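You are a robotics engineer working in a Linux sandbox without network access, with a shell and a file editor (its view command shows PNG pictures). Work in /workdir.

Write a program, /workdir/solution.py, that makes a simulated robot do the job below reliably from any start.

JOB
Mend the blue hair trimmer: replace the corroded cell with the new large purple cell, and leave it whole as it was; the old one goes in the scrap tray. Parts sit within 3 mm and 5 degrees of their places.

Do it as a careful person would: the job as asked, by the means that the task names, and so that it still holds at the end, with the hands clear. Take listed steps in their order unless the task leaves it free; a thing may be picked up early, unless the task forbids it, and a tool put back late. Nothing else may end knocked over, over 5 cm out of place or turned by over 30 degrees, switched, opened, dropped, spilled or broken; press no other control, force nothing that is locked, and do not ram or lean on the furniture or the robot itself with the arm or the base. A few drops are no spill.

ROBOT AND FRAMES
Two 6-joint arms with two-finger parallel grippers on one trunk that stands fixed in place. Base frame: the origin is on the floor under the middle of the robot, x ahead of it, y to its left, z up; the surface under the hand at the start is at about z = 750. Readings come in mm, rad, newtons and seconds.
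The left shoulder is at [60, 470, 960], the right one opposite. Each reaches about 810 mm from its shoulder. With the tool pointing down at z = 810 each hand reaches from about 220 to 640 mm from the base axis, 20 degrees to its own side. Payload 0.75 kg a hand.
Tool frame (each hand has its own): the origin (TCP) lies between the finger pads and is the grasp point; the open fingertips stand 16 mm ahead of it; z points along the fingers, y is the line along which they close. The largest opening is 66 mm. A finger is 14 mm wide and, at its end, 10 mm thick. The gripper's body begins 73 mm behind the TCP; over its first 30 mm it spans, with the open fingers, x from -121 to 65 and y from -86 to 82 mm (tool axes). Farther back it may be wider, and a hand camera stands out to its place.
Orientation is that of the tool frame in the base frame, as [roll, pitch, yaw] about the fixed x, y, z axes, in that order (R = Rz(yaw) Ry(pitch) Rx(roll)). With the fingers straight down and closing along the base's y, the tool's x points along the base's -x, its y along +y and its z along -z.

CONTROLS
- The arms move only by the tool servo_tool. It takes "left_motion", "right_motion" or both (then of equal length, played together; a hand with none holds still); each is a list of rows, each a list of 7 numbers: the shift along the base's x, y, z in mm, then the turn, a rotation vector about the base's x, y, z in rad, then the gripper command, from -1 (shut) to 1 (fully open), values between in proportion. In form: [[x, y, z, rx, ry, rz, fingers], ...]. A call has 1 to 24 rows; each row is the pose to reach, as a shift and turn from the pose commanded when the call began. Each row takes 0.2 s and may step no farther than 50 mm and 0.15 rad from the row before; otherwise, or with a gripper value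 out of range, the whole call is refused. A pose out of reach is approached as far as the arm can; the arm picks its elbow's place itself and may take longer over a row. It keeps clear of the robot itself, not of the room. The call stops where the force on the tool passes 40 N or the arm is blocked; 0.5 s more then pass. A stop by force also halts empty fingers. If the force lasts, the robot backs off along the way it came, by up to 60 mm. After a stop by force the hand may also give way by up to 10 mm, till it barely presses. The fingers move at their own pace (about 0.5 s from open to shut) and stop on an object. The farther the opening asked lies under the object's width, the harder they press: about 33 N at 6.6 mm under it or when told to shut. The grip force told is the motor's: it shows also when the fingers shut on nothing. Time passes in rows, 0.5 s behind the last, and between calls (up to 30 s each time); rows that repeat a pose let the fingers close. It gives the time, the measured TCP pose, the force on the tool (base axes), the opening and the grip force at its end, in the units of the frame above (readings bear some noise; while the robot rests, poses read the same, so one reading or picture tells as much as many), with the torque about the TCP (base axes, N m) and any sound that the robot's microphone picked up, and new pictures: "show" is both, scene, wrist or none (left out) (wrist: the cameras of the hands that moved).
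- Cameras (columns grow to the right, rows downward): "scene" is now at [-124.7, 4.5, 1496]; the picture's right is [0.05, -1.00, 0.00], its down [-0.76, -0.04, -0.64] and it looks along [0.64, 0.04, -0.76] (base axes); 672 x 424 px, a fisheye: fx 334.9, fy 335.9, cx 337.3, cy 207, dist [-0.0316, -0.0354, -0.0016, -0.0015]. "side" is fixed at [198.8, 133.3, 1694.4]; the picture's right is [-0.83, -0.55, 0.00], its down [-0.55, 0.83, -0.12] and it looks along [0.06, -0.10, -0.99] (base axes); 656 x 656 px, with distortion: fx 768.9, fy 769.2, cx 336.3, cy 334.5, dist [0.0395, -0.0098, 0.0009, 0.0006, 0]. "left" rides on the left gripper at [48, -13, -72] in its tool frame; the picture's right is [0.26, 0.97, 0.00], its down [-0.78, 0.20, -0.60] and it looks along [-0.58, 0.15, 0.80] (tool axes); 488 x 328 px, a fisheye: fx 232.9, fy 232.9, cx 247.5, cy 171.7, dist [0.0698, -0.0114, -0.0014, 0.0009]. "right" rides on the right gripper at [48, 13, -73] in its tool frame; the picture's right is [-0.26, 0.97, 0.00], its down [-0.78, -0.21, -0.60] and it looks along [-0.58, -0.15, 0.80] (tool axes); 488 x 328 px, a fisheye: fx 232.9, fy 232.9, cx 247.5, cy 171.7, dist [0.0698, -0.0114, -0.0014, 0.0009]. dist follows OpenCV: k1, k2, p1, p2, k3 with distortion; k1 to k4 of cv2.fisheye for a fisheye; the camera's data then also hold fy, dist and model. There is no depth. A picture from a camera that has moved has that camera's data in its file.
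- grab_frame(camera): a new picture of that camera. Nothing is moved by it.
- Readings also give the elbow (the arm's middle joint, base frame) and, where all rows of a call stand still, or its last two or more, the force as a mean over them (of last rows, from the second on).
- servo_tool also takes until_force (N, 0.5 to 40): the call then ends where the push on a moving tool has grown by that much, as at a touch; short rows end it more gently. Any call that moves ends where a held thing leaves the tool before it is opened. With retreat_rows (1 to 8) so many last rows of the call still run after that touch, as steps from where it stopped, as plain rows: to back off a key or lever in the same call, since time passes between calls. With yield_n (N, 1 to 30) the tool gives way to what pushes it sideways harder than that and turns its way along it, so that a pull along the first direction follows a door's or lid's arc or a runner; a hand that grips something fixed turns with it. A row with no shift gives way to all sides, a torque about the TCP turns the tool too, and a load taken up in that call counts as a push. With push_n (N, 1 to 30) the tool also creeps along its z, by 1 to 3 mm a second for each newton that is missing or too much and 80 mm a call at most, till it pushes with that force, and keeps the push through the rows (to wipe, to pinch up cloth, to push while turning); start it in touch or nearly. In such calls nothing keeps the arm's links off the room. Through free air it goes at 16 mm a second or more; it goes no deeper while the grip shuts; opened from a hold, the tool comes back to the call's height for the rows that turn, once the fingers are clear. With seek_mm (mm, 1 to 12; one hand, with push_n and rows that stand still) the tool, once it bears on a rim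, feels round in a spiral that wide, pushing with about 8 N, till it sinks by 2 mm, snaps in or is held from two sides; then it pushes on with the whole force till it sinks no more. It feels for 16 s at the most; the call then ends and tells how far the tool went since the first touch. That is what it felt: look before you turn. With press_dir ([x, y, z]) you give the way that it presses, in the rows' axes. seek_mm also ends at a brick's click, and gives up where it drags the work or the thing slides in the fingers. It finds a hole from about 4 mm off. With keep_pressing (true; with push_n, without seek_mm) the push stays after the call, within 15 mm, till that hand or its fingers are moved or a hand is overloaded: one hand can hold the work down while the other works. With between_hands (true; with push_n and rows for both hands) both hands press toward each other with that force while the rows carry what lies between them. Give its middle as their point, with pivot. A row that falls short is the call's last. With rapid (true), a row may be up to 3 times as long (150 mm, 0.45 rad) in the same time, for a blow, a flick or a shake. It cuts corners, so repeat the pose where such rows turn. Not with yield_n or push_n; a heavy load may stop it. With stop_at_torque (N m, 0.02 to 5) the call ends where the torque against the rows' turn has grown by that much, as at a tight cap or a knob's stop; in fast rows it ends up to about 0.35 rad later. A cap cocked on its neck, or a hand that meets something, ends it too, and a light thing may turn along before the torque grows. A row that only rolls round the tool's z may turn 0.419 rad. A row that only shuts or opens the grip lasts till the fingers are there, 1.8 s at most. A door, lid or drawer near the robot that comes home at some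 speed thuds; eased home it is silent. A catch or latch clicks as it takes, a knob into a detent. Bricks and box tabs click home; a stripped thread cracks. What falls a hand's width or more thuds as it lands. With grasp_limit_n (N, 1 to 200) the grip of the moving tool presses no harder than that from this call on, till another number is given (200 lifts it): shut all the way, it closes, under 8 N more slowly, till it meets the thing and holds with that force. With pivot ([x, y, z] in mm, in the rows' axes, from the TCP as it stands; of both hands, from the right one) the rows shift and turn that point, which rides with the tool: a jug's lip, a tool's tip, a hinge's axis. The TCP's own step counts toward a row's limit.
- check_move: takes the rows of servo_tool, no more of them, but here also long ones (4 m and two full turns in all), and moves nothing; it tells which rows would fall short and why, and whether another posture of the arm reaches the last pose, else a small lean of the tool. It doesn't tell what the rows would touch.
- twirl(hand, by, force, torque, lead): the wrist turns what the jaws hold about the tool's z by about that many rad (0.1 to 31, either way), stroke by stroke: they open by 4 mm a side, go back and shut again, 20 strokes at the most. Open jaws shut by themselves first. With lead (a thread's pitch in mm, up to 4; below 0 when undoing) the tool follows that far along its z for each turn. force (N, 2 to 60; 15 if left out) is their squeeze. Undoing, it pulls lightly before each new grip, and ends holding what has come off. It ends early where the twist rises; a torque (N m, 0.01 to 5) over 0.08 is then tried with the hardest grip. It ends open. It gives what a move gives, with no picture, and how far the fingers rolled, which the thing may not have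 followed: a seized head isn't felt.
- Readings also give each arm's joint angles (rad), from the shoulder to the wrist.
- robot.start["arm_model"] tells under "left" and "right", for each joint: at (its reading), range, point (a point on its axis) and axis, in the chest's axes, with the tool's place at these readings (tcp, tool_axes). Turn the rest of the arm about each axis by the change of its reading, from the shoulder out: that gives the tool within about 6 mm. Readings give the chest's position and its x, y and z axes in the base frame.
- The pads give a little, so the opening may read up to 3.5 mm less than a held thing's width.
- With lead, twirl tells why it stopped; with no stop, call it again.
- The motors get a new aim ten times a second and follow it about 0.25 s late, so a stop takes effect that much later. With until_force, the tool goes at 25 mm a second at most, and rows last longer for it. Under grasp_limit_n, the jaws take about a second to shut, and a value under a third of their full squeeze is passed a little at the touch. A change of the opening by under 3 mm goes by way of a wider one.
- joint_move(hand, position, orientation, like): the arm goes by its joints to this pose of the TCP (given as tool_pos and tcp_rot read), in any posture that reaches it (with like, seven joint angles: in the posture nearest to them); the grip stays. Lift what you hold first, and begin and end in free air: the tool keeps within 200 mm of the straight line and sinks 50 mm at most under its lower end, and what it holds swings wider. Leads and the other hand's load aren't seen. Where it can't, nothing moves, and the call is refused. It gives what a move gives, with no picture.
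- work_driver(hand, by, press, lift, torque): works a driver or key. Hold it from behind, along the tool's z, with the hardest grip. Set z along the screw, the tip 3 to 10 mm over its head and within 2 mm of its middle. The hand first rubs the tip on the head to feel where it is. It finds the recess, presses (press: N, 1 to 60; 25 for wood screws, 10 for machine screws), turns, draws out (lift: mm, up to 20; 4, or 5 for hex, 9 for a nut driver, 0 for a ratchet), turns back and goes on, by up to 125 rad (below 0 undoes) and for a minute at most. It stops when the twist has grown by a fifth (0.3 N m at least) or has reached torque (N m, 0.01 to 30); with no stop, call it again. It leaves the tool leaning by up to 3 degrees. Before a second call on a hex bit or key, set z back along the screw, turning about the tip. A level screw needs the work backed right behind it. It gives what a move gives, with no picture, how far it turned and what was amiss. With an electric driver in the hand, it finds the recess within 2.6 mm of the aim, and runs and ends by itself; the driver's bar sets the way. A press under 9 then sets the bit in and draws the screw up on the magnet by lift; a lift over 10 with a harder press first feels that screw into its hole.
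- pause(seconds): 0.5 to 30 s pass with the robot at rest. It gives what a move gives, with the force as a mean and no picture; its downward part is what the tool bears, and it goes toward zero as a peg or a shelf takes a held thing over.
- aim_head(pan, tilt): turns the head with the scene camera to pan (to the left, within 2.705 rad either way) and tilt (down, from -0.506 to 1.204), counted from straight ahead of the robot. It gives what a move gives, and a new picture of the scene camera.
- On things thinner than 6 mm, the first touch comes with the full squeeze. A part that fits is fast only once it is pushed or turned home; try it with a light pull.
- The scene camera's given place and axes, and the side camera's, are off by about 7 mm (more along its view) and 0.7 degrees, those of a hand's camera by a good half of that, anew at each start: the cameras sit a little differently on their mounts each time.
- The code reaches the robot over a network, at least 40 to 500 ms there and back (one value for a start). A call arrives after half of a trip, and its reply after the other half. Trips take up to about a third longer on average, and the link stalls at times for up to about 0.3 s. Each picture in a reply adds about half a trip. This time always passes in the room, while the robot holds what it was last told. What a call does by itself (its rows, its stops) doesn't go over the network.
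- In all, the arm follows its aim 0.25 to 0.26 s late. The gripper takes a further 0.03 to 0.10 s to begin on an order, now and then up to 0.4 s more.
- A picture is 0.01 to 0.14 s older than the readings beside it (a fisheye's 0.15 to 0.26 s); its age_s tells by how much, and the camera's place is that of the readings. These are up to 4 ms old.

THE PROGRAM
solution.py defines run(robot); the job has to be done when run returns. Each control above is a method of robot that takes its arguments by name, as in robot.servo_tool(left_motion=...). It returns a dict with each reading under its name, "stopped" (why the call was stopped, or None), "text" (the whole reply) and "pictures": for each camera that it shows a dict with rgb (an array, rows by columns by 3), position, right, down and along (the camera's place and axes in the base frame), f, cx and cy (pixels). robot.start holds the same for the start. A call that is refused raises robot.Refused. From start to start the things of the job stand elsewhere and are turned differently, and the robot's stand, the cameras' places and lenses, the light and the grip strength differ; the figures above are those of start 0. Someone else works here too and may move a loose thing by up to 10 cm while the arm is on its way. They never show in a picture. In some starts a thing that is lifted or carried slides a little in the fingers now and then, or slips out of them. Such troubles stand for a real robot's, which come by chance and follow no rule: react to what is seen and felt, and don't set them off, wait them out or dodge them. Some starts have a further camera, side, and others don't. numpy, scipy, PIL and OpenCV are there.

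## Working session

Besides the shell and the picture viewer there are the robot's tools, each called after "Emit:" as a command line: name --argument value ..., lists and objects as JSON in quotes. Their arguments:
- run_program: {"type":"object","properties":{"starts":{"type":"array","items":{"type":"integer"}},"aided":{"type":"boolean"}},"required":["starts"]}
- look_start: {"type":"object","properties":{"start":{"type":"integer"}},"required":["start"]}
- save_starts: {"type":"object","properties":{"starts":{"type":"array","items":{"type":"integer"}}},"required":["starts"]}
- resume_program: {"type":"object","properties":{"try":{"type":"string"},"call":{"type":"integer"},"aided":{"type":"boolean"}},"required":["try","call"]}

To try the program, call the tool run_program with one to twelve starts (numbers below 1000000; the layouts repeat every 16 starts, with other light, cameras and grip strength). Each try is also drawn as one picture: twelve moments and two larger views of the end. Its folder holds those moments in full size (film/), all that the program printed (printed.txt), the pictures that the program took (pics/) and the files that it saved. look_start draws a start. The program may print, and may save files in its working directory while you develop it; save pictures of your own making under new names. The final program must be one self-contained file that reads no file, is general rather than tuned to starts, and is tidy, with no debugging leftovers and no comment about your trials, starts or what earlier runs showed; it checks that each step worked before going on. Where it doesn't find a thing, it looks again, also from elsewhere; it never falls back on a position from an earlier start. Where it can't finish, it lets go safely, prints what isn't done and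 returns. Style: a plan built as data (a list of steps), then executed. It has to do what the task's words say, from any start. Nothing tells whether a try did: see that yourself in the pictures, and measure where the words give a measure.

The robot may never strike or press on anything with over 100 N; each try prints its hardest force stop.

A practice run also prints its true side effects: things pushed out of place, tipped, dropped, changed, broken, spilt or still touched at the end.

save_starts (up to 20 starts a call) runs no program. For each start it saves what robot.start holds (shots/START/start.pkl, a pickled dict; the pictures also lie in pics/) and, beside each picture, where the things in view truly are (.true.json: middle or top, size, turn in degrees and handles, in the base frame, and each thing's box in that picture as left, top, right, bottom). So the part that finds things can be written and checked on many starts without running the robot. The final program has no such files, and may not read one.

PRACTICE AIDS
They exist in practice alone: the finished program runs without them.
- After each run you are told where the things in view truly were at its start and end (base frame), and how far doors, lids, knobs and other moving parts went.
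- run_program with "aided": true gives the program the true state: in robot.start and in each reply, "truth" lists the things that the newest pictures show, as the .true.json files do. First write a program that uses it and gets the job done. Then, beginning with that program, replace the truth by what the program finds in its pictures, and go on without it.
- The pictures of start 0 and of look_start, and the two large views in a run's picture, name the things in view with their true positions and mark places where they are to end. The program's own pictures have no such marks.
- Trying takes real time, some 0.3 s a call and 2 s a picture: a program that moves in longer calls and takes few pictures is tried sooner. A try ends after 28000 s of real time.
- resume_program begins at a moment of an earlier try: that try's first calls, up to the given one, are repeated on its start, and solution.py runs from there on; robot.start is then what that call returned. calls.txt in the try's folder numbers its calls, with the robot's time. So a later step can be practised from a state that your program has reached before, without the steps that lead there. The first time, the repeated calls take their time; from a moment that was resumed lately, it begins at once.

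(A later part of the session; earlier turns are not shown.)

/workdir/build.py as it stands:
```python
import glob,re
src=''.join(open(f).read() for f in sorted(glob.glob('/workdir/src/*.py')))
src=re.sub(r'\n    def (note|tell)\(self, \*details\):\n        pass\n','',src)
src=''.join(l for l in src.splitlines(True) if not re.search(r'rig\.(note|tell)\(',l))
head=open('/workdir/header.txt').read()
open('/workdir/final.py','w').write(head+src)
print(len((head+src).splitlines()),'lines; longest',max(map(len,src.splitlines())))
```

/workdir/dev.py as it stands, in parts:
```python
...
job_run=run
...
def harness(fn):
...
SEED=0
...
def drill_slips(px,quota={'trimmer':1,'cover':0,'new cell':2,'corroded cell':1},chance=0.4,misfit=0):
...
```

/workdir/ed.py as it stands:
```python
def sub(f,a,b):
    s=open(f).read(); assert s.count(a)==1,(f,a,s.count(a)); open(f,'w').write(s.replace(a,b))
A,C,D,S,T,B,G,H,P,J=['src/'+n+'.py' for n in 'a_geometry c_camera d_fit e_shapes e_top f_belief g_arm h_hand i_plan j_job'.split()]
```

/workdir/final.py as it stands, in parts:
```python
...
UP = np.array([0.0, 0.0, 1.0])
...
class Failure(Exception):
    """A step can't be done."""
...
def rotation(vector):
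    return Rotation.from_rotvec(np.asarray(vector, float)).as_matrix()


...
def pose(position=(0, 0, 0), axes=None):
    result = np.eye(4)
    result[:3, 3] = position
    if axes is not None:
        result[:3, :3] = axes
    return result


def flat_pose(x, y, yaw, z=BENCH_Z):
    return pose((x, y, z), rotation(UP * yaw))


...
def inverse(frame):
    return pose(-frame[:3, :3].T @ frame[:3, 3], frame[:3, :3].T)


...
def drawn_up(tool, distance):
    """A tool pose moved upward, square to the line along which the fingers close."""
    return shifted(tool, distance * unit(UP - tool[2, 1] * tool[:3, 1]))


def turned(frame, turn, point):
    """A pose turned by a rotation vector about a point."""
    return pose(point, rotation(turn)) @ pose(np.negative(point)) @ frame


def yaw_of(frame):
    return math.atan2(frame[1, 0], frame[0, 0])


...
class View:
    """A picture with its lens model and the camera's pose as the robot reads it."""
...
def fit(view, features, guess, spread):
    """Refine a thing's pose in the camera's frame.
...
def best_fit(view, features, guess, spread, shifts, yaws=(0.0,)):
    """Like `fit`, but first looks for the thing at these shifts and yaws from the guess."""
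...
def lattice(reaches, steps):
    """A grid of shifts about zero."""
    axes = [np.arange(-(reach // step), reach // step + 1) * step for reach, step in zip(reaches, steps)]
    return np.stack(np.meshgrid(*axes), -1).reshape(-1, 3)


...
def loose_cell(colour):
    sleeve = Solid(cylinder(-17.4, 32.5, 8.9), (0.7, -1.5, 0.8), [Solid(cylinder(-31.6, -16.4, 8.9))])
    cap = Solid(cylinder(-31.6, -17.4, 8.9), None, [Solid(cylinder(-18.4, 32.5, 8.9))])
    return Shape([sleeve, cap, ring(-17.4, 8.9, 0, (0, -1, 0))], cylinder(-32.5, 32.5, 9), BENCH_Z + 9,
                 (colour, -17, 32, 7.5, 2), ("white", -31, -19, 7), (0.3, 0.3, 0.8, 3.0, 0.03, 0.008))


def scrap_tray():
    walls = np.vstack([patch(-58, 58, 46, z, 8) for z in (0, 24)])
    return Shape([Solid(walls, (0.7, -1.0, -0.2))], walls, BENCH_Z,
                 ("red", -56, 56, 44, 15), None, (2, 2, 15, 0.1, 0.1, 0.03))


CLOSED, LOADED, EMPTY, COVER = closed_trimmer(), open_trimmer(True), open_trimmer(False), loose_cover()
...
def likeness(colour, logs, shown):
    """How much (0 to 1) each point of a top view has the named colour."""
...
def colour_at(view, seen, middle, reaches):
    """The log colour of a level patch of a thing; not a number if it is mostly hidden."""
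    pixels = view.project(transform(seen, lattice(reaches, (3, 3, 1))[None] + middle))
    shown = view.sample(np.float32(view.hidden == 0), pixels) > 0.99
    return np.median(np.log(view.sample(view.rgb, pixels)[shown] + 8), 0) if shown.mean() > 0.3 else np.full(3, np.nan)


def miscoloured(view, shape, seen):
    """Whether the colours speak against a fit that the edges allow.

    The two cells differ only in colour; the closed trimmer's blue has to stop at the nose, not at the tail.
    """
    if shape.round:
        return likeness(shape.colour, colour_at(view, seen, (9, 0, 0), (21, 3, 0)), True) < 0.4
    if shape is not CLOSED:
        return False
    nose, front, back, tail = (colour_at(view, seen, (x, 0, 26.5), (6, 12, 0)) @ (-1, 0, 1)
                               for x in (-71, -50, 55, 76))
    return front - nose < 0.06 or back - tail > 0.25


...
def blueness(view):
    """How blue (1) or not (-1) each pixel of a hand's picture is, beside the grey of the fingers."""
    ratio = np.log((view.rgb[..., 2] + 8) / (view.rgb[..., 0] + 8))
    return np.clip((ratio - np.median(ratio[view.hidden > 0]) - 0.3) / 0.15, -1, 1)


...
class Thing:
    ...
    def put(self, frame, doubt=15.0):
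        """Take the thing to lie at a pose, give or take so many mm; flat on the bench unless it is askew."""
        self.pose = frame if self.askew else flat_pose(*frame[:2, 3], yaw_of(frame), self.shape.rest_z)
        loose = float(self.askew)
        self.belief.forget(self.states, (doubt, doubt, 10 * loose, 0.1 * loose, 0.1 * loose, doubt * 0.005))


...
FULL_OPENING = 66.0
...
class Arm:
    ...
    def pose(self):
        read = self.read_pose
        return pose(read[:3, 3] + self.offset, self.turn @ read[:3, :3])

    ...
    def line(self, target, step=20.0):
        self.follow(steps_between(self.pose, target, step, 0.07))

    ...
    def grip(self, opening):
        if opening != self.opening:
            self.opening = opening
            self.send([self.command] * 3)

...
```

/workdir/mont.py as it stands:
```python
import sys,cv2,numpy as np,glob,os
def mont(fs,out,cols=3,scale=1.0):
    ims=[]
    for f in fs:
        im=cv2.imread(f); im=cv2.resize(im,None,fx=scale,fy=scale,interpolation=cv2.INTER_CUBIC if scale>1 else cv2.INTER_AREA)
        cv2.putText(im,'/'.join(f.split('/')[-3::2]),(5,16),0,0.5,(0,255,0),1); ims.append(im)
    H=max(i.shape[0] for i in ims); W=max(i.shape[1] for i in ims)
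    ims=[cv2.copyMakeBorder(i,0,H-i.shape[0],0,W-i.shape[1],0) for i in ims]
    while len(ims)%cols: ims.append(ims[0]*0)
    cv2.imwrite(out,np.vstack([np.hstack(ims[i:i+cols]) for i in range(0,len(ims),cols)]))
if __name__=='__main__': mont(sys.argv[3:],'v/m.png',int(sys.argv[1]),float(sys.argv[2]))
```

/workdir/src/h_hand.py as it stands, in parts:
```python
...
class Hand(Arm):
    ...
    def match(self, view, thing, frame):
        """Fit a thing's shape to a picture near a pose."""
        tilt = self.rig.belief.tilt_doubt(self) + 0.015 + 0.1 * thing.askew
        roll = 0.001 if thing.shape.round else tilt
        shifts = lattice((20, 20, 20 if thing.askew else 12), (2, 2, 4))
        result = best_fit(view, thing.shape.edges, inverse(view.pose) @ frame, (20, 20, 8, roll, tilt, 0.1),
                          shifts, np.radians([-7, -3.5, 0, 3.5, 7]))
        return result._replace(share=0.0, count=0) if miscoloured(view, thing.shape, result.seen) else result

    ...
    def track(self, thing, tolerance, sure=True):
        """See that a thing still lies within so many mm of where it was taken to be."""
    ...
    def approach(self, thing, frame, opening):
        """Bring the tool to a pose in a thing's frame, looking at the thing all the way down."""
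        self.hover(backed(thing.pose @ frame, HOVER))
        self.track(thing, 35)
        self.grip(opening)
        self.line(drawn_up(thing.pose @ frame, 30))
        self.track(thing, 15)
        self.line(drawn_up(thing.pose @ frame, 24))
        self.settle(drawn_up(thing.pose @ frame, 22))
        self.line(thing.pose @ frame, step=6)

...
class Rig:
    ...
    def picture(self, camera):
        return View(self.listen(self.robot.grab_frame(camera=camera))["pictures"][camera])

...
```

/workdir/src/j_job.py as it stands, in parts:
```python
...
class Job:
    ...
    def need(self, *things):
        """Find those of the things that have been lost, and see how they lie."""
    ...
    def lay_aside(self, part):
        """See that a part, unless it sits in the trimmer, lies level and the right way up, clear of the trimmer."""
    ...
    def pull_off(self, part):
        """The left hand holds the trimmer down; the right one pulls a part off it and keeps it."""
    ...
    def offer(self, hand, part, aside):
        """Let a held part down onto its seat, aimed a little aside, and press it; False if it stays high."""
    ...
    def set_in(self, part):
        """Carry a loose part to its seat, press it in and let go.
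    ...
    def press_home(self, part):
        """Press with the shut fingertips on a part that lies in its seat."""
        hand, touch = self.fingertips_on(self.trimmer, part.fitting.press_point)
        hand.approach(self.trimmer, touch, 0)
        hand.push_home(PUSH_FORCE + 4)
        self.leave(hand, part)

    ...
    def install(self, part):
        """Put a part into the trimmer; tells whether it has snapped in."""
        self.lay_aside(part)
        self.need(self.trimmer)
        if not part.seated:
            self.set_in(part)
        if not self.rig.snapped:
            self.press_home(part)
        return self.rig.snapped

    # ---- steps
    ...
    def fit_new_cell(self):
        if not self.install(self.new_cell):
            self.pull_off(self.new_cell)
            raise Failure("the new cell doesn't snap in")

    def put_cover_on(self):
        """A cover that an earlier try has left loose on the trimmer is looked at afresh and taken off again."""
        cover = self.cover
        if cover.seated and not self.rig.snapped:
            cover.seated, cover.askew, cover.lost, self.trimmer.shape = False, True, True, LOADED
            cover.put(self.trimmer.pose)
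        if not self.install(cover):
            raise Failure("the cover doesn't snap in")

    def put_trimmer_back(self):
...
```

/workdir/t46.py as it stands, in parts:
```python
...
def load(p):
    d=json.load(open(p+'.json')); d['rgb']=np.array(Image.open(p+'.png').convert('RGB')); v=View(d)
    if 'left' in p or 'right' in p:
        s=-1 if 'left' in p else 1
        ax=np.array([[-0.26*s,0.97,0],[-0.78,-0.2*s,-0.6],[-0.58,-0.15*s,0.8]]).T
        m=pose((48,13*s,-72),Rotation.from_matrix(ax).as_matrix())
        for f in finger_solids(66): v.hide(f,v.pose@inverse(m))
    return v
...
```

View /workdir/v/m.png

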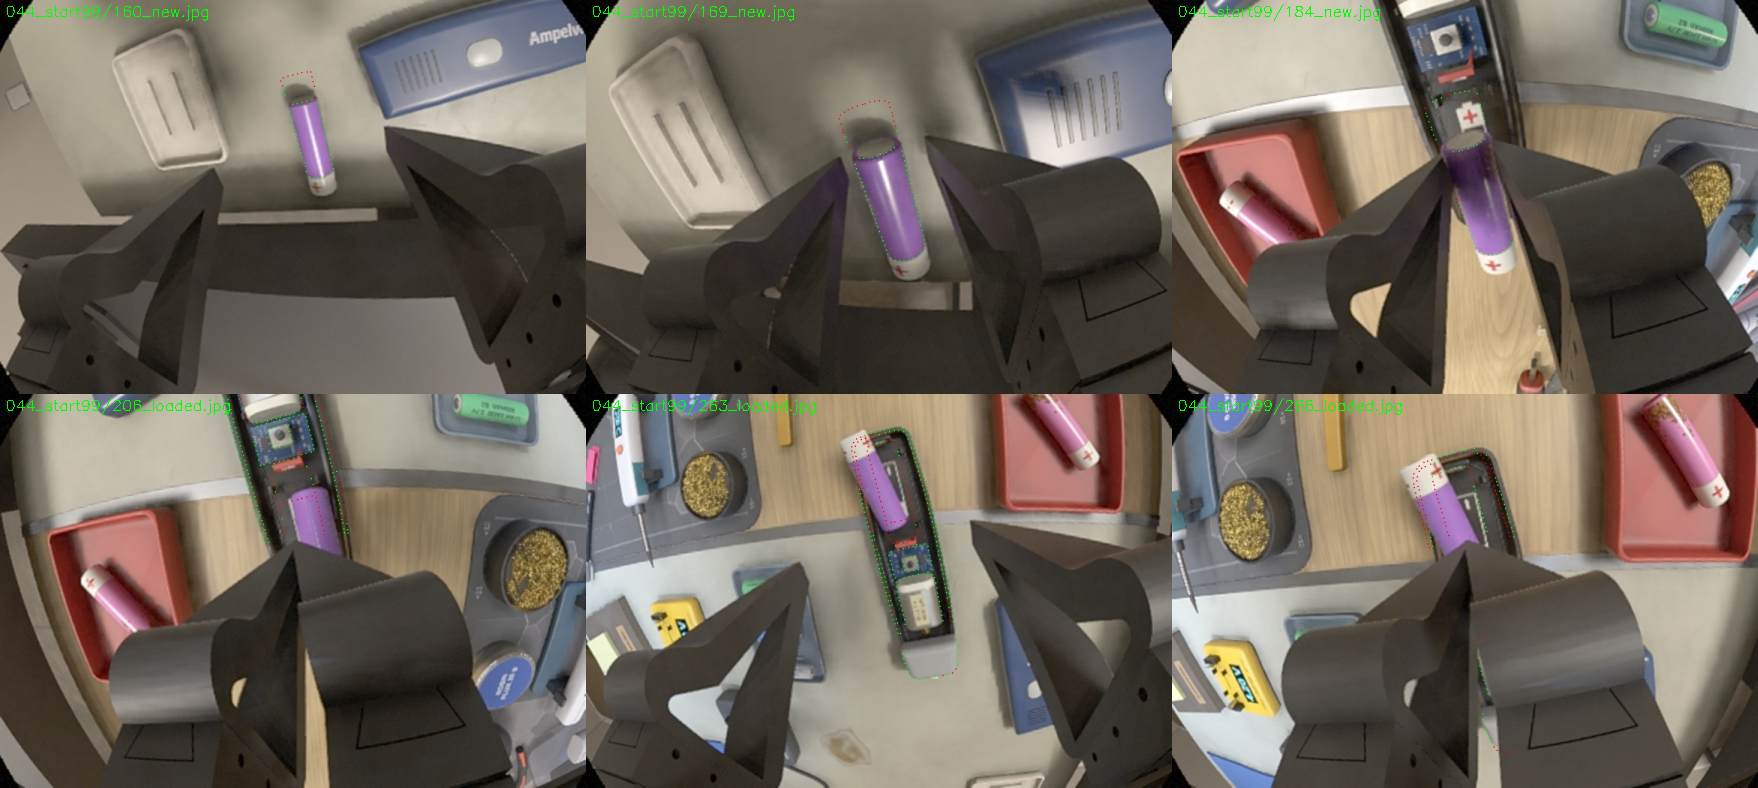

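```bash
cd /workdir && cat > t50.py <<'EOF'
import dev,glob,pickle,sys
from dev import *
def views(pattern,names):
    for d in sorted(glob.glob(pattern)):
        try: notes=pickle.load(open(d+'/notes.pkl','rb'))
        except Exception: continue
        notes=[n for n in notes if n['name'] in names]
        if not notes: continue
        start,log=pickle.load(open(d+'/log.pkl','rb'))
        for n in notes:
            r=log[n['n']-1][2]
            if n['hand'] not in (r.get('pictures') or {}): continue
            v=View(r['pictures'][n['hand']]); v.pose=n['vp']; v.hidden=np.unpackbits(n['hidden'])[:v.hidden.size].reshape(v.hidden.shape)
            yield d,n,v
if __name__=='__main__':
    cases=[]
    for d,n,v in views('runs/04[0-4]_*',('new','corroded')):
        if n['share']>=0.5: v.tone=None; v.rgb=v.rgb.astype(np.uint8); cases.append((d,n,v))
    pickle.dump(cases,open('cell_cases.pkl','wb')); print(len(cases))
EOF
python t50.py; ls -la cell_cases.pkl
```

```text
280
-rw-r--r-- 1 agent agent 185126544 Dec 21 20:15 cell_cases.pkl
```

```bash
cd /workdir && cat > t51.py <<'EOF'
import dev,pickle
from dev import *
cases=pickle.load(open('cell_cases.pkl','rb'))
SH={'new':loose_cell('purple'),'corroded':loose_cell('pink')}
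FLIP=pose((15.1,0,0),rotation(UP*math.pi))
out=[]
for d,n,v in cases:
    v.rgb=v.rgb.astype(np.float32); v.tone=np.sqrt(v.rgb+4); sh=SH[n['name']]
    a=fit(v,sh.edges,n['seen'],(2,2,2,.001,.03,.03)); b=fit(v,sh.edges,n['seen']@FLIP,(2,2,2,.001,.03,.03))
    ca=colour_at(v,n['seen'],(-25,0,0),(3,6,0)); cb=colour_at(v,n['seen'],(41,0,0),(3,6,0))
    out.append((d[5:],n['n'],n['name'],n['held'],a.share,a.count,b.share,b.count,ca.min()-cb.min()))
    v.tone=None; v.rgb=None
pickle.dump(out,open('/tmp/o51.pkl','wb'))
out.sort(key=lambda o:o[4]-o[6])
for o in out[:45]: print(o[0],o[1],o[2],'held' if o[3] else '',f'{o[4]:.2f}/{o[5]} flip {o[6]:.2f}/{o[7]} white {o[8]:.2f}')
for held in (0,1):
  for nm in SH:
    x=np.array([(o[4]-o[6],o[5]-o[7],o[8]) for o in out if o[3]==held and o[2]==nm]); print(nm,held,len(x),np.nanpercentile(x*100,[0,5,25,50],axis=0).T/100*np.array([[100],[1],[100]]))
EOF
python t51.py
```

```text
044_start99 175 new held 0.53/28 flip 0.85/39 white -0.59
044_start99 169 new  0.74/64 flip 0.97/75 white -0.82
044_start99 163 new  0.77/55 flip 0.92/59 white -0.89
043_start60 195 corroded  0.57/31 flip 0.69/36 white 1.35
044_start99 160 new  0.76/42 flip 0.87/45 white -0.69
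043_start60 239 corroded  0.60/30 flip 0.67/33 white 1.77
043_start71 280 corroded  0.55/31 flip 0.62/33 white 0.37
043_start60 217 corroded  0.62/31 flip 0.68/32 white 1.66
043_start60 232 corroded  0.57/29 flip 0.62/30 white 1.70
043_start60 189 corroded  0.57/29 flip 0.60/29 white 1.29
043_start60 225 corroded  0.61/31 flip 0.64/30 white 1.64
043_start62 273 corroded  0.68/27 flip 0.70/32 white nan
043_start60 209 corroded  0.67/34 flip 0.67/31 white 1.61
043_start60 201 corroded  0.69/33 flip 0.69/31 white 1.61
041_start62 147 corroded  0.75/77 flip 0.71/64 white -0.50
043_start62 311 corroded  0.76/45 flip 0.71/41 white 1.20
043_start62 319 corroded  0.60/61 flip 0.53/56 white 0.68
041_start62 133 corroded  0.73/40 flip 0.66/35 white 0.14
044_start99 184 new held 0.87/48 flip 0.80/36 white -0.54
043_start71 326 new held 0.88/74 flip 0.80/66 white 0.04
044_start102 168 corroded  0.55/28 flip 0.47/23 white -0.25
043_start71 321 new  0.71/72 flip 0.62/70 white 1.35
044_start100 121 corroded  0.75/47 flip 0.66/41 white 1.73
043_start69 193 new  0.96/55 flip 0.88/43 white 0.53
043_start62 225 corroded  0.88/44 flip 0.78/40 white 0.33
044_start96 156 corroded  0.78/43 flip 0.68/36 white 1.63
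044_start106 130 corroded held 0.77/56 flip 0.66/41 white -0.66
043_start64 136 corroded held 0.77/49 flip 0.65/36 white 0.23
041_start61 167 new  1.00/59 flip 0.88/45 white 0.27
044_start100 128 new  0.92/77 flip 0.80/63 white 0.30
043_start68 152 corroded  0.75/46 flip 0.63/38 white 1.26
043_start62 251 corroded  0.68/55 flip 0.56/48 white 0.73
041_start50 165 new  0.95/81 flip 0.83/69 white 0.25
041_start57 184 corroded  0.62/28 flip 0.50/22 white 0.81
041_start59 341 new  0.86/69 flip 0.74/62 white 0.40
041_start50 172 new  0.89/95 flip 0.76/80 white -0.51
041_start57 205 new held 0.91/73 flip 0.78/58 white 0.21
043_start68 191 new  0.89/70 flip 0.76/62 white -0.63
043_start62 190 corroded  0.74/69 flip 0.61/55 white -0.51
043_start62 177 corroded  0.87/46 flip 0.74/39 white 0.31
044_start106 144 corroded  0.74/46 flip 0.61/39 white 1.25
041_start50 176 new held 0.98/83 flip 0.84/70 white -0.78
041_start59 408 new  0.94/101 flip 0.80/81 white -0.35
041_start50 162 new  0.98/62 flip 0.85/51 white 0.49
043_start62 314 corroded  0.78/63 flip 0.64/52 white 1.08
new 0 102 [[-23.   11.8  17.1  22.3]
 [-11.    7.1  13.   16. ]
 [-88.6 -59.   -8.3  36.9]]
corroded 0 83 [[-11.8  -5.4  12.7  17.4]
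 [ -5.   -1.    7.   11. ]
 [-66.1 -47.5  30.7  54.7]]
new 1 50 [[ -32.    10.    21.    27.8]
 [ -11.     8.9   14.    17.5]
 [-115.2 -105.9  -65.   -53.2]]
corroded 1 45 [[ 10.6  17.4  24.9  36.7]
 [ 13.   15.4  22.   27. ]
 [-92.9 -88.7 -54.6  -7.6]]
```

```bash
cd /workdir && cat > t52.py <<'EOF'
import dev,pickle
from dev import *
cases=pickle.load(open('cell_cases.pkl','rb'))
SH={'new':loose_cell('purple'),'corroded':loose_cell('pink')}
FLIP=pose((15.1,0,0),rotation(UP*math.pi))
out=[]
for d,n,v in cases:
    if n['held']: continue
    v.rgb=v.rgb.astype(np.float32); v.tone=np.sqrt(v.rgb+4); sh=SH[n['name']]
    f=v.pose@n['seen']; f=flat_pose(*f[:2,3],yaw_of(f),f[2,3])@pose((2,2,2))
    a,b=[best_fit(v,sh.edges,inverse(v.pose)@g,(20,20,8,.001,.05,.1),lattice((20,20,12),(2,2,4)),np.radians([-7,-3.5,0,3.5,7])) for g in (f,f@FLIP)]
    out.append((d[5:],n['n'],n['name'],n['held'],a.share,a.count,b.share,b.count))
    v.tone=None; v.rgb=None
out.sort(key=lambda o:o[4]-o[6])
for nm in SH:
    for o in [o for o in out if o[2]==nm][:12]: print(o[0],o[1],o[2],f'{o[4]:.2f}/{o[5]} flip {o[6]:.2f}/{o[7]}')
    x=np.array([(o[4]-o[6],o[5]-o[7]) for o in out if o[2]==nm]); print(nm,len(x),np.nanpercentile(x*(100,1),[0,5,25,50],axis=0).T)
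EOF
python t52.py
```

```text
044_start99 160 new 0.76/42 flip 0.94/46
044_start99 169 new 0.74/64 flip 0.88/67
044_start99 163 new 0.77/55 flip 0.89/56
041_start62 211 new 0.78/61 flip 0.79/58
043_start71 321 new 0.70/70 flip 0.68/70
041_start62 216 new 0.74/74 flip 0.66/60
041_start50 165 new 0.94/80 flip 0.86/71
043_start69 193 new 0.96/55 flip 0.88/43
041_start59 338 new 0.87/52 flip 0.77/43
041_start59 320 new 0.67/58 flip 0.57/43
041_start59 341 new 0.84/66 flip 0.72/62
043_start68 197 new 0.76/76 flip 0.64/69
new 102 [[-17.5   8.1  16.3  20.5]
 [ -4.    4.1  12.   15. ]]
043_start64 152 corroded 0.52/34 flip 0.69/40
043_start60 217 corroded 0.59/30 flip 0.74/35
043_start60 239 corroded 0.57/30 flip 0.70/35
043_start60 225 corroded 0.61/31 flip 0.73/36
043_start60 232 corroded 0.50/26 flip 0.62/31
043_start60 195 corroded 0.59/32 flip 0.71/37
043_start62 248 corroded 0.67/40 flip 0.77/50
043_start60 189 corroded 0.56/29 flip 0.66/33
044_start102 168 corroded 0.53/27 flip 0.62/29
043_start62 273 corroded 0.68/27 flip 0.76/38
043_start60 201 corroded 0.63/31 flip 0.71/35
043_start60 209 corroded 0.60/29 flip 0.68/34
corroded 83 [[-16.7 -12.   -0.7  12.4]
 [-11.   -5.9   0.5   9. ]]
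```

```bash
cd /workdir && for s in 102 105; do grep -B12 -A6 "corroded cell isn't" runs/044_start$s/out.txt | grep -E "see|Trouble|held|STEP|!!" | cut -c1-130; echo; done; grep -h "see . corroded" runs/044_*/out.txt runs/042*/out.txt 2>/dev/null | cut -c1-70
```

```text
[146] held r corroded 0.74/45 d=[-2.   0.7  0.4] [-0.   3.5 -0.4] w=16.4
[148] see r scrap 0.98/89 at [338.8 -89.3 747. ] 89.2 d=[-1.8 -3.8 -3. ] [-0.8  0.3 -0.8] err=[  7.  -12.7  -7. ] [-4.9  0.1  0.1]
[150] held r corroded 0.83/50 d=[ 0.5 -0.3 -2.9] [-0.   2.3  0.8] w=16.4
[161] see r corroded 0.00/0 at [341.2 -87.3 768.8] -91.1 d=[-1.8  2.8  5.8] [ 0.  -3.7 -0.5] err=[  6.7 -12.6  -6.9] [-4.9  0.1  0
Trouble: the corroded cell isn't where it was
[168] see r corroded 0.55/28 at [344.5 -81.9 763.9] -92.2 d=[-7.2  6.1  0.9] [-0.  -1.3 -1.6] err=[  6.7 -12.6  -6.9] [-4.9  0.1  
[174] see r corroded 0.62/31 at [343.2 -80.5 762.9] -93.1 d=[-2.5  0.6  3.9] [-0.3  3.4 11.9] err=[  6.7 -12.6  -6.9] [-4.9  0.1  
STEP fit_new_cell log 174 t 353.4
[178] see l new 0.98/59 at [379.7 423.3 761.9] 151.4 d=[-4.1  2.   2.9] [ 0.   0.  -3.6] err=[12.2 -0.3  2.8] [-1.7  2.4  2.1]
[181] see l new 0.99/77 at [379.5 423.4 759.1] 152.3 d=[-1.2  0.3  0.1] [ 0.   1.  -0.4] err=[11.3  1.1 -0.1] [-1.6  2.4  3.3]

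[141] held r corroded 0.87/58 d=[-1.6  0.6  2.2] [-0.   2.  -0.4] w=16.8
[143] see r scrap 0.96/81 at [ 380.4 -240.2  745.9] 89.8 d=[-5.2  2.1 -4.1] [-1.1 -0.5 -0.2] err=[-5.4 -6.3 -5.1] [-2.9 -6.5  5.2]
[145] held r corroded 0.67/44 d=[ 0.8 -0.1 -1.8] [ 0.  -2.4  0.3] w=16.8
[155] see r corroded 0.00/0 at [ 383.5 -233.2  769.3] -89.7 d=[-6.4  3.   6.3] [-0.  -2.2  0.5] err=[-5.2 -5.9 -4.9] [-2.9 -6.5  5
Trouble: the corroded cell isn't where it was
[162] see r corroded 0.76/41 at [ 384.1 -232.1  771.5] -89.0 d=[-7.5  3.5  8.5] [ 0.  -1.8  1.1] err=[-5.2 -5.9 -4.9] [-2.9 -6.5  
STEP fit_new_cell log 162 t 305.0
[166] see l new 0.98/55 at [318.9  38.6 755. ] 74.5 d=[ 0.4  1.8 -4. ] [-0.  -0.  -0.5] err=[-1.5 -7.6 -6.2] [ 1.7 -3.4 -5.4]
[169] see l new 0.99/76 at [316.7  38.5 758.2] 75.1 d=[-0.7  2.6 -0.8] [-0.  -0.4  0.5] err=[-1.  -8.  -2.5] [ 1.8 -3.5 -5.3]
[177] see l new 0.78/74 at [316.5  38.5 759.1] 76.1 d=[-0.1  0.2  0.1] [ 0.  -1.3  0.6] err=[ 0.4 -7.9 -1.7] [ 1.7 -1.4 -4.8]

[121] see r corroded 0.75/47 at [ 277.5 -183.5  774.1] 91.4 d=[ 3.9 -2
[154] see r corroded 0.77/49 at [ 425.7 -159.1  771.5] 106.0 d=[1.6 1.
[161] see r corroded 0.00/0 at [341.2 -87.3 768.8] -91.1 d=[-1.8  2.8 
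[168] see r corroded 0.55/28 at [344.5 -81.9 763.9] -92.2 d=[-7.2  6.1
[174] see r corroded 0.62/31 at [343.2 -80.5 762.9] -93.1 d=[-2.5  0.6
[155] see r corroded 0.83/44 at [ 328.2 -125.1  772.3] 91.7 d=[ 3.5 -1
[157] see r corroded 0.85/47 at [ 435.9 -184.8  765.2] -88.7 d=[-1.   
[155] see r corroded 0.00/0 at [ 383.5 -233.2  769.3] -89.7 d=[-6.4  3
[162] see r corroded 0.76/41 at [ 384.1 -232.1  771.5] -89.0 d=[-7.5  
[144] see r corroded 0.75/47 at [ 331.1 -240.6  774.4] 89.6 d=[ 1.5 -3
[173] see r corroded 0.74/45 at [426.2 -88.  773.3] -88.4 d=[-1.1 -2.6
[156] see r corroded 0.82/45 at [304.8 -15.4 770.8] 107.6 d=[3.6 3.4 7
[156] see r corroded 0.86/50 at [ 381.7 -191.8  764.4] -88.7 d=[-0.5  
[158] see r corroded 0.75/46 at [ 430.2 -193.3  765.7] -90.0 d=[-1.1 -
[156] see r corroded 0.76/44 at [ 280.  -185.1  766.8] -49.8 d=[-0.6 -
```

```bash
cd /workdir && python mont.py 3 0.6 runs/044_start102/ov/{161,168,174}_corroded.jpg runs/044_start105/ov/{155,162}_corroded.jpg runs/044_start100/ov/121_corroded.jpg
cat > t53.py <<'EOF'
import dev,pickle
from dev import *
from t50 import views
np.set_printoptions(precision=2)
for d,n,v in views('runs/044_*',('new','corroded')):
    if n['held']: continue
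    c=colour_at(v,n['seen'],(9,0,0),(21,3,0)); print(d[9:],n['n'],n['name'][:3],f"{n['share']:.2f}",np.array([c[0]-c[1],c[2]-c[1]]),end=' | ' )
EOF
python t53.py
```

```text
start100 121 cor 0.75 [0.55 0.43] | start100 125 new 0.95 [0.36 0.75] | start100 128 new 0.93 [0.38 0.73] | start100 132 new 0.86 [0.39 0.75] | start101 154 cor 0.77 [0.63 0.38] | start101 159 new 0.98 [0.54 0.69] | start101 162 new 0.96 [0.54 0.69] | start101 169 new 0.93 [0.48 0.62] | start102 161 cor 0.00 [0.33 0.05] | start102 168 cor 0.55 [0.33 0.17] | start102 174 cor 0.62 [0.3  0.16] | start102 178 new 0.98 [0.51 0.61] | start102 181 new 0.99 [0.53 0.65] | start102 186 new 0.90 [0.54 0.67] | start103 155 cor 0.83 [0.63 0.4 ] | start103 160 new 1.00 [0.52 0.74] | start103 163 new 0.99 [0.51 0.72] | start103 170 new 0.93 [0.51 0.73] | start104 157 cor 0.85 [0.44 0.22] | start104 162 new 0.91 [0.48 0.71] | start104 165 new 0.86 [0.48 0.69] | start104 169 new 0.87 [0.47 0.66] | start105 155 cor 0.00 [0.4  0.06] | start105 162 cor 0.76 [0.4  0.08] | start105 166 new 0.98 [0.45 0.64] | start105 169 new 0.99 [0.39 0.53] | start105 177 new 0.78 [0.41 0.51] | start106 144 cor 0.75 [0.59 0.33] | start106 148 new 0.93 [0.53 0.67] | start106 151 new 0.98 [0.52 0.63] | start106 157 new 0.77 [0.55 0.62] | start107 173 cor 0.74 [0.3  0.11] | start107 207 new 0.98 [0.49 0.7 ] | start107 210 new 0.99 [0.51 0.75] | start107 214 new 0.93 [0.52 0.77] | start96 156 cor 0.82 [0.51 0.27] | start96 161 new 0.98 [0.51 0.63] | start96 164 new 0.89 [0.47 0.56] | start96 168 new 0.81 [0.49 0.62] | start97 156 cor 0.86 [0.33 0.1 ] | start97 161 new 0.98 [0.38 0.59] | start97 164 new 0.99 [0.47 0.71] | start97 169 new 0.93 [0.5  0.74] | start98 158 cor 0.75 [0.46 0.21] | start98 164 new 1.00 [0.45 0.74] | start98 167 new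 0.97 [0.45 0.73] | start98 174 new 0.94 [0.47 0.77] | start99 156 cor 0.76 [0.64 0.37] | start99 160 new 0.76 [0.45 0.62] | start99 163 new 0.77 [0.47 0.65] | start99 169 new 0.72 [0.43 0.62] | 
```

View /workdir/v/m.png

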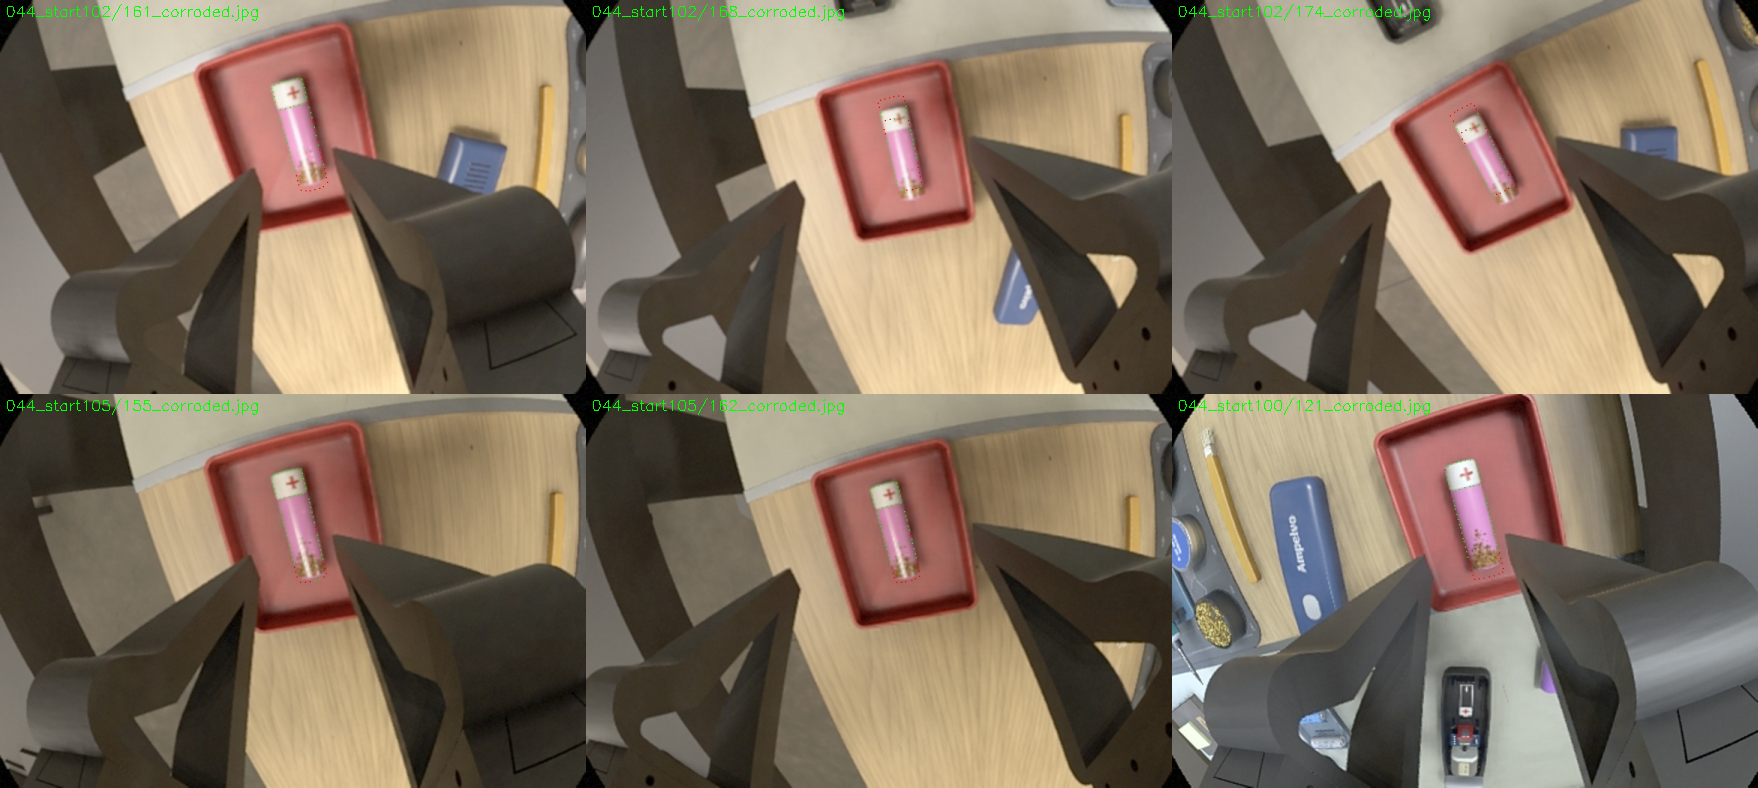

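```bash
cd /workdir && cat > t54.py <<'EOF'
import dev,pickle
from dev import *
from t50 import views
np.set_printoptions(precision=2)
cases=pickle.load(open('cell_cases.pkl','rb'))
cases+=[(d,n,v) for d,n,v in views('runs/044_start10[25]',('corroded',)) if n['share']==0]
def cell(t,last=32.5):
    s=loose_cell('pink'); s.edges[0].tint=t; return s
T=[(0.7,-1.5,0.8),(0.3,-1.2,1.2),(0.4,-1.4,1.2),(0.2,-1.4,1.4)]
res={}; col={}
for d,n,v in cases:
    if '43_start60' in d or '44_start99' in d: continue
    v.rgb=v.rgb.astype(np.float32); v.tone=np.sqrt(v.rgb+4)
    key=(n['name'],n['held']); row=[]
    for t in T:
        r=best_fit(v,cell(t).edges,n['seen']@pose((2,1,2)),(10,10,8,.001,.05,.1),lattice((10,6,8),(2,2,4))); row.append(r.share)
        if t==T[1]: seen=r.seen
    res.setdefault(key,[]).append(row)
    if not n['held']:
        c=colour_at(v,seen,(-2,0,0),(12,3,0)); col.setdefault(n['name'],[]).append((c[0]-c[1],c[2]-c[1],c[2]-c[0]))
    v.tone=v.rgb=None
for k,x in res.items(): print(k,len(x)); print(np.percentile(x,[0,5,25,50],axis=0).T)
for k,x in col.items(): print(k); print(np.nanpercentile(x,[0,5,50,95,100],axis=0).T)
EOF
python t54.py
```

```text
('corroded', True) 40
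[[0.34 0.6  0.73 0.8 ]
 [0.34 0.42 0.67 0.71]
 [0.34 0.36 0.62 0.71]
 [0.31 0.39 0.59 0.69]]
('corroded', False) 72
[[0.62 0.67 0.76 0.84]
 [0.59 0.68 0.75 0.8 ]
 [0.62 0.64 0.77 0.8 ]
 [0.57 0.65 0.74 0.8 ]]
('new', False) 99
[[0.7  0.79 0.9  0.95]
 [0.7  0.8  0.9  0.95]
 [0.72 0.8  0.9  0.95]
 [0.72 0.79 0.9  0.95]]
('new', True) 48
[[0.81 0.87 0.91 0.95]
 [0.67 0.79 0.85 0.91]
 [0.74 0.77 0.88 0.93]
 [0.76 0.78 0.89 0.93]]
corroded
[[ 0.35  0.4   0.57  0.66  0.69]
 [ 0.17  0.2   0.33  0.4   0.45]
 [-0.38 -0.33 -0.22 -0.18 -0.07]]
new
[[ 0.25  0.31  0.49  0.56  0.59]
 [ 0.34  0.41  0.65  0.76  0.78]
 [-0.05  0.04  0.17  0.26  0.37]]
```

```bash
cd /workdir && cat > t55.py <<'EOF'
import dev,pickle
from dev import *
from t50 import views
np.set_printoptions(precision=2)
def cell(t,ringt=(0,-1,0),capt=None):
    s=loose_cell('pink'); s.edges[0].tint=t; s.edges[2].tint=ringt; s.edges[1].tint=capt; return s
T=[cell((0.7,-1.5,0.8)),cell((0.6,-1.4,1.0)),cell((0.3,-1.2,1.2)),cell((0.7,-1.5,0.8),capt=BRIGHTER),cell((0.6,-1.4,1.0),capt=BRIGHTER)]
for d,n,v in views('runs/044_*',('corroded',)):
    if n['held']: continue
    row=[best_fit(v,s.edges,inverse(v.pose)@n['prior'],(20,20,8,.001,.13,.1),lattice((20,20,20),(2,2,4)),np.radians([-7,-3.5,0,3.5,7])).share for s in T]
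    print(d[9:],n['n'],np.array(row))
EOF
python t55.py
```

```text
start100 121 [0.73 0.88 0.88 0.74 0.88]
start101 154 [0.77 0.84 0.86 0.77 0.86]
start102 161 [0.72 0.86 0.72 0.74 0.86]
start102 168 [0.55 0.88 0.72 0.75 0.88]
start102 174 [0.62 0.6  0.74 0.76 0.59]
start103 155 [0.7  0.91 0.93 0.7  0.91]
start104 157 [0.85 0.85 0.68 0.85 0.85]
start105 155 [0.82 0.9  0.75 0.82 0.9 ]
start105 162 [0.76 0.87 0.89 0.76 0.87]
start106 144 [0.75 0.86 0.86 0.75 0.86]
start107 173 [0.73 0.85 0.7  0.73 0.85]
start96 156 [0.8  0.91 0.71 0.8  0.91]
start97 156 [0.86 0.88 0.9  0.86 0.88]
start98 158 [0.75 0.84 0.65 0.75 0.84]
start99 156 [0.77 0.86 0.75 0.76 0.84]
```

```bash
cd /workdir && sed -i 's/^T=.*/T=[(0.7,-1.5,0.8),(0.6,-1.4,1.0)]/' t54.py && python t54.py | head -12
```

```text
('corroded', True) 40
[[0.34 0.6  0.73 0.8 ]
 [0.32 0.35 0.61 0.7 ]]
('corroded', False) 72
[[0.62 0.67 0.76 0.84]
 [0.59 0.66 0.78 0.83]]
('new', False) 99
[[0.7  0.79 0.9  0.95]
 [0.71 0.8  0.91 0.95]]
('new', True) 48
[[0.81 0.87 0.91 0.95]
 [0.71 0.78 0.87 0.91]]
```

```bash
cd /workdir && cat > t56.py <<'EOF'
import dev,pickle
from dev import *
from t50 import views
np.set_printoptions(precision=2)
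col={}
for d,n,v in views('runs/0[34][0-9]_*',('corroded','new')):
    if n['held'] or (n['share']<0.7 and not ('044_' in d and n['share']==0)) or '44_start99' in d: continue
    c=colour_at(v,n['seen'],(-2,0,0),(12,3,0)); w=colour_at(v,n['seen'],(-25,0,0),(3,6,0))
    L=np.log(v.rgb[v.hidden>0]+8); g=np.median(L[:,2]-L[:,0])
    col.setdefault(n['name'],[]).append((c[0]-c[1],c[2]-c[1],c[2]-c[0],c[2]-c[0]-w[2]+w[0],c[2]-c[0]-g,(c[2]-c[1])/(c[0]-c[1])))
    if n['name']=='new' and c[2]-c[0]<0.03: print(d,n['n'],np.array(col['new'][-1]))
for k,x in col.items(): print(k,len(x)); print(np.nanpercentile(x,[0,5,50,95,100],axis=0).T)
EOF
python t56.py
```

```text
runs/030_start14 132 [0.37 0.4  0.03 0.27 0.43 1.08]
runs/030_start14 135 [ 0.37  0.35 -0.01  0.31  0.33  0.96]Traceback (most recent call last):
  File "/workdir/t56.py", line 6, in <module>
    for d,n,v in views('runs/0[34][0-9]_*',('corroded','new')):
                 ~~~~~^^^^^^^^^^^^^^^^^^^^^^^^^^^^^^^^^^^^^^^^
  File "/workdir/t50.py", line 9, in views
    start,log=pickle.load(open(d+'/log.pkl','rb'))
                          ~~~~^^^^^^^^^^^^^^^^^^^
FileNotFoundError: [Errno 2] No such file or directory: 'runs/030_start8/log.pkl'
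```

```bash
cd /workdir && sed -i "s/if not notes: continue/if not notes or not os.path.exists(d+'\/log.pkl'): continue/" t50.py && python t56.py; df -h /workdir | tail -1
```

```text
runs/030_start14 132 [0.37 0.4  0.03 0.27 0.43 1.08]
runs/030_start14 135 [ 0.37  0.35 -0.01  0.31  0.33  0.96]
runs/041_start59 277 [ 0.47  0.47 -0.    0.23  0.32  0.99]
runs/041_start59 311 [ 0.43  0.42 -0.01  0.33  0.35  0.99]
corroded 86
[[ 0.36  0.45  0.59  0.65  0.68]
 [ 0.18  0.24  0.34  0.41  0.46]
 [-0.38 -0.32 -0.22 -0.15 -0.07]
 [-0.17 -0.14 -0.09  0.05  0.19]
 [-0.13 -0.06 -0.    0.15  0.23]
 [ 0.42  0.46  0.58  0.69  0.87]]
new 161
[[ 0.24  0.35  0.49  0.57  0.6 ]
 [ 0.35  0.44  0.66  0.75  0.78]
 [-0.01  0.04  0.16  0.26  0.35]
 [ 0.19  0.27  0.37  0.49  0.74]
 [ 0.32  0.35  0.42  0.46  0.52]
 [ 0.96  1.11  1.32  1.6   2.22]]
/dev/vda        252G  5.7G   76G   8% /
```

```bash
cd /workdir && cat > /tmp/e6.py <<'EOF'
from ed import *
sub(T,'''def miscoloured(view, shape, seen):''','''def colour_cast(view):
    """The log ratio of blue to red that the grey fingers have in a hand's picture."""
    return np.median(np.log(view.rgb[view.hidden > 0] + 8) @ (-1, 0, 1))


def miscoloured(view, shape, seen):''')
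sub(T,'''        return likeness(shape.colour, colour_at(view, seen, (9, 0, 0), (21, 3, 0)), True) < 0.4
''','''        red, green, blue = colour_at(view, seen, (-2, 0, 0), (12, 3, 0))
        bluish = blue - red - colour_cast(view)
        return min(red, blue) < green + 0.05 or (bluish < 0.22 if shape.colour == "purple" else bluish > 0.33)
''')
sub(T,'''    ratio = np.log((view.rgb[..., 2] + 8) / (view.rgb[..., 0] + 8))
    return np.clip((ratio - np.median(ratio[view.hidden > 0]) - 0.3) / 0.15, -1, 1)
''','''    ratio = np.log((view.rgb[..., 2] + 8) / (view.rgb[..., 0] + 8))
    return np.float32(np.clip((ratio - colour_cast(view) - 0.3) / 0.15, -1, 1))
''')
sub(S,'''def scrap_tray():''','''END_FOR_END = turned(pose(), UP * math.pi, (7.55, 0, 0))  # a cell turned about the middle of its sleeve


def scrap_tray():''')
sub(H,'''        return result._replace(share=0.0, count=0) if miscoloured''','''        if thing.shape.round:
            other_way = fit(view, thing.shape.edges, result.seen @ END_FOR_END, (2, 2, 2, roll, 0.03, 0.03))
            result = other_way if other_way.share > result.share + 0.03 else result
        return result._replace(share=0.0, count=0) if miscoloured''')
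sub(H,'''        self.grip(opening)
        self.line(drawn_up(thing.pose @ frame, 30))
        self.track(thing, 15)
''','''        self.grip(opening or FULL_OPENING)
        self.line(drawn_up(thing.pose @ frame, 30))
        self.track(thing, 15)
        self.grip(opening)
''')
sub(J,'''        """Put a part into the trimmer; tells whether it has snapped in."""
        self.lay_aside(part)
        self.need(self.trimmer)
        if not part.seated:
            self.set_in(part)
        if not self.rig.snapped:
            self.press_home(part)
        return self.rig.snapped
''','''        """Snap a part into the trimmer. If an earlier try has left it loose there, it is taken off again first."""
        if part.seated and not self.rig.snapped:
            part.seated, part.askew, part.lost, self.trimmer.shape = False, True, True, part.fitting.bare
            part.put(self.trimmer.pose @ part.fitting.seat)
        self.lay_aside(part)
        self.need(self.trimmer)
        if not part.seated:
            self.set_in(part)
        if not self.rig.snapped:
            self.press_home(part)
        if not self.rig.snapped:
            raise Failure(f"the {part.name} doesn't snap in")
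''')
sub(J,'''        if not self.install(self.new_cell):
            self.pull_off(self.new_cell)
            raise Failure("the new cell doesn't snap in")

    def put_cover_on(self):
        """A cover that an earlier try has left loose on the trimmer is looked at afresh and taken off again."""
        cover = self.cover
        if cover.seated and not self.rig.snapped:
            cover.seated, cover.askew, cover.lost, self.trimmer.shape = False, True, True, LOADED
            cover.put(self.trimmer.pose)
        if not self.install(cover):
            raise Failure("the cover doesn't snap in")
''','''        self.install(self.new_cell)

    def put_cover_on(self):
        self.install(self.cover)
''')
EOF
PYTHONPATH=/workdir python /tmp/e6.py; awk 'length>119' src/*.py; python build.py
for s in 101 102 107 104 103; do echo == $s; grep -B3 -A8 -E "Trouble: (stopped|the cover lies)" runs/044_start$s/out.txt | grep -E "see|Trouble|held|STEP|!!|plan|STUDY" | cut -c1-140; done; grep -cE "plan" runs/044_start10[34]/out.txt
```

```text
1896 lines; longest 119
== 101
[199] plan r wide cost 0.2 at [12.  0. 16.] axis [-2.5  0.  -9.7] roll 0 open 66.0 goal [325.8  -0.4] -92
[204] see r cover 1.00/126 at [ 339.9 -277.3  739.4] -88.8 d=[ 0.1  3.3 -0.9] [ 1.3 -1.1  0.4] err=[ 7.6  2.8 -0.2] [-1.3  0.6 -1.9]
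[206] see r cover 0.99/119 at [ 368.1 -351.1  738.9] -77.0 d=[74.3 30.3 -1.4] [ 0.4 -0.4 12.2] err=[ 6.2  1.  -0. ] [-0.3  1.6 -2.3]
Trouble: the cover lies elsewhere
[210] plan r wide cost 0.6 at [12.  0. 16.] axis [-2.5  0.  -9.7] roll 0 open 66.0 goal [325.8  -0.4] -92
[212] see r cover 0.99/134 at [ 373.3 -362.6  740.4] -75.6 d=[12.5  2.5  0.1] [ 0.4 -0.   1.4] err=[6.1 0.8 1. ] [-0.2  1.5 -2.3]
[214] see r cover 1.00/168 at [ 372.9 -362.7  740.1] -75.3 d=[ 0.9 -0.1 -0.2] [ 0.2 -0.2  0.3] err=[5.9 1.5 0.8] [-0.1  1.7 -2.3]
[218] see r cover 0.99/200 at [ 372.7 -362.4  740.5] -75.6 d=[ 0.4 -0.2  0.2] [ 0.2 -0.1  0. ] err=[5.9 2.2 1. ] [-0.1  1.8 -2.4]
[222] held r cover 0.95/166 d=[ 0.5 -0.   1.1] [0.4 0.  0. ] w=44.7
[225] see r loaded 0.75/174 at [323.9  -1.4 751.9] -91.7 d=[ 1.1 -1.8  1.9] [-0.7  0.6 -0.2] err=[6.  2.6 0.8] [-0.1  1.9 -2.4]
== 102
[82] held r cover 0.99/161 d=[-0.   0.1  0. ] [ 0.1 -0.1  0. ] w=44.6
[84] !! t=147.1 ['stopped in row 1 (right hand): the held thing left the tool; the commanded pose is now the measured one']
Trouble: stopped in row 1 (right hand): the held thing left the tool; the commanded pose is now the measured one
[97] see r cover 1.00/116 at [ 447.4 -174.5  728.9] -111.6 d=[-0.   0.1  0.1] [ 0.2  0.1 -0.1] err=[ 3.5 -8.4 -8.7] [-4.2  0.8  0.1]
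[97] STUDY True [ 440.2 -189.8  748.2] rpy [   3.    -0.3 -111.6] true ?
STEP scrap_old_cell log 97 t 174.3
[101] see l loaded 0.78/244 at [347.3 109.1 749. ] -95.4 d=[ 1.1  0.8 -1. ] [ 0.3  0.4 -0.9] err=[12.4 -1.9  3.9] [-0.8  2.4  1.5]
[103] see l loaded 0.81/380 at [346.5 109.2 750.6] -95.2 d=[ 0.6 -0.3  0.6] [-1.8  1.1 -0.3] err=[11.6 -1.1  4.5] [-0.9  2.5  2. ]
[111] see l loaded 0.73/382 at [346.3 109.5 751. ] -95.4 d=[ 0.  -0.6  1. ] [-1.3  0.6 -0.3] err=[11.8 -0.3  3.7] [-1.5  2.4  2. ]
== 107
[70] !! t=99.9 ['heard: pop']
[71] !! t=102.2 ['stopped in row 5 (right hand): the held thing left the tool; the commanded pose is now the measured one']
Trouble: stopped in row 5 (right hand): the held thing left the tool; the commanded pose is now the measured one
[90] see l cover 0.74/93 at [376.8  89.2 756.1] -110.1 d=[ 0.   0.1 -0.1] [ 0.1 -0.  -0. ] err=[-7.4 -1.8  2.1] [ 4.   0.2 -0.2]
[90] STUDY True [370.1  70.9 772.8] rpy [  -0.     8.1 -110.1] true ?
[90] plan l wide cost 5.8 at [-12.   0.  16.] axis [-2.5  0.  -9.7] roll 0 open 66.0 goal [476.8 189.2] -60
[92] see l cover 0.99/144 at [380.7  88.3 757.6] -110.1 d=[-0.6  3.9  1.4] [ 0.7 -1.5 -0. ] err=[-7.4 -1.8  2.1] [ 4.   0.2 -0.2]
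[94] see l cover 0.98/171 at [379.4  86.5 757.3] -109.9 d=[ 2.1 -0.6 -0. ] [-0.7  0.4  0.2] err=[-7.4 -1.8  2.1] [ 4.   0.2 -0.2]
[99] see l cover 0.95/209 at [379.8  84.6 757.9] -109.7 d=[1.6 1.  0.7] [0.3 0.2 0.2] err=[-7.4 -1.8  2.1] [ 4.   0.2 -0.2]
== 104
== 103
runs/044_start103/out.txt:6
runs/044_start104/out.txt:6
```

```bash
cd /workdir && cat >> dev.py <<'EOF'
def drill_cell_misfit(px,times=2):
    rng=np.random.default_rng(int(abs(px.start['left_tool_pos'][0]*1000))+SEED); left=[times]; offer=Job.offer
    def offer2(job,hand,part,aside):
        if part is job.new_cell and left[0]>0:
            left[0]-=1; aside=(rng.choice((-1,1))*rng.uniform(3,9),rng.uniform(-5,5),0); print('Trouble: MISFIT',np.array(aside))
        return offer(job,hand,part,aside)
    Job.offer=offer2
EOF
cat > solution.py <<'EOF'
import sys,os; sys.path.insert(0,'/workdir')
import dev
k=int(os.getcwd().split('start')[-1])
dev.SEED=1
def go(px):
    if k==99: return dev.job_run(px)
    if k in (60,62): return dev.drill_slips(px,{'trimmer':k%2,'cover':2,'new cell':1,'corroded cell':1},misfit=k%3==2)
    dev.drill_cell_misfit(px); dev.drill_slips(px,{'new cell':k%2,'corroded cell':2},chance=0.6)
run=dev.harness(go)
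EOF
cp -r src bak/src_2030
```

```text
(no output)
```

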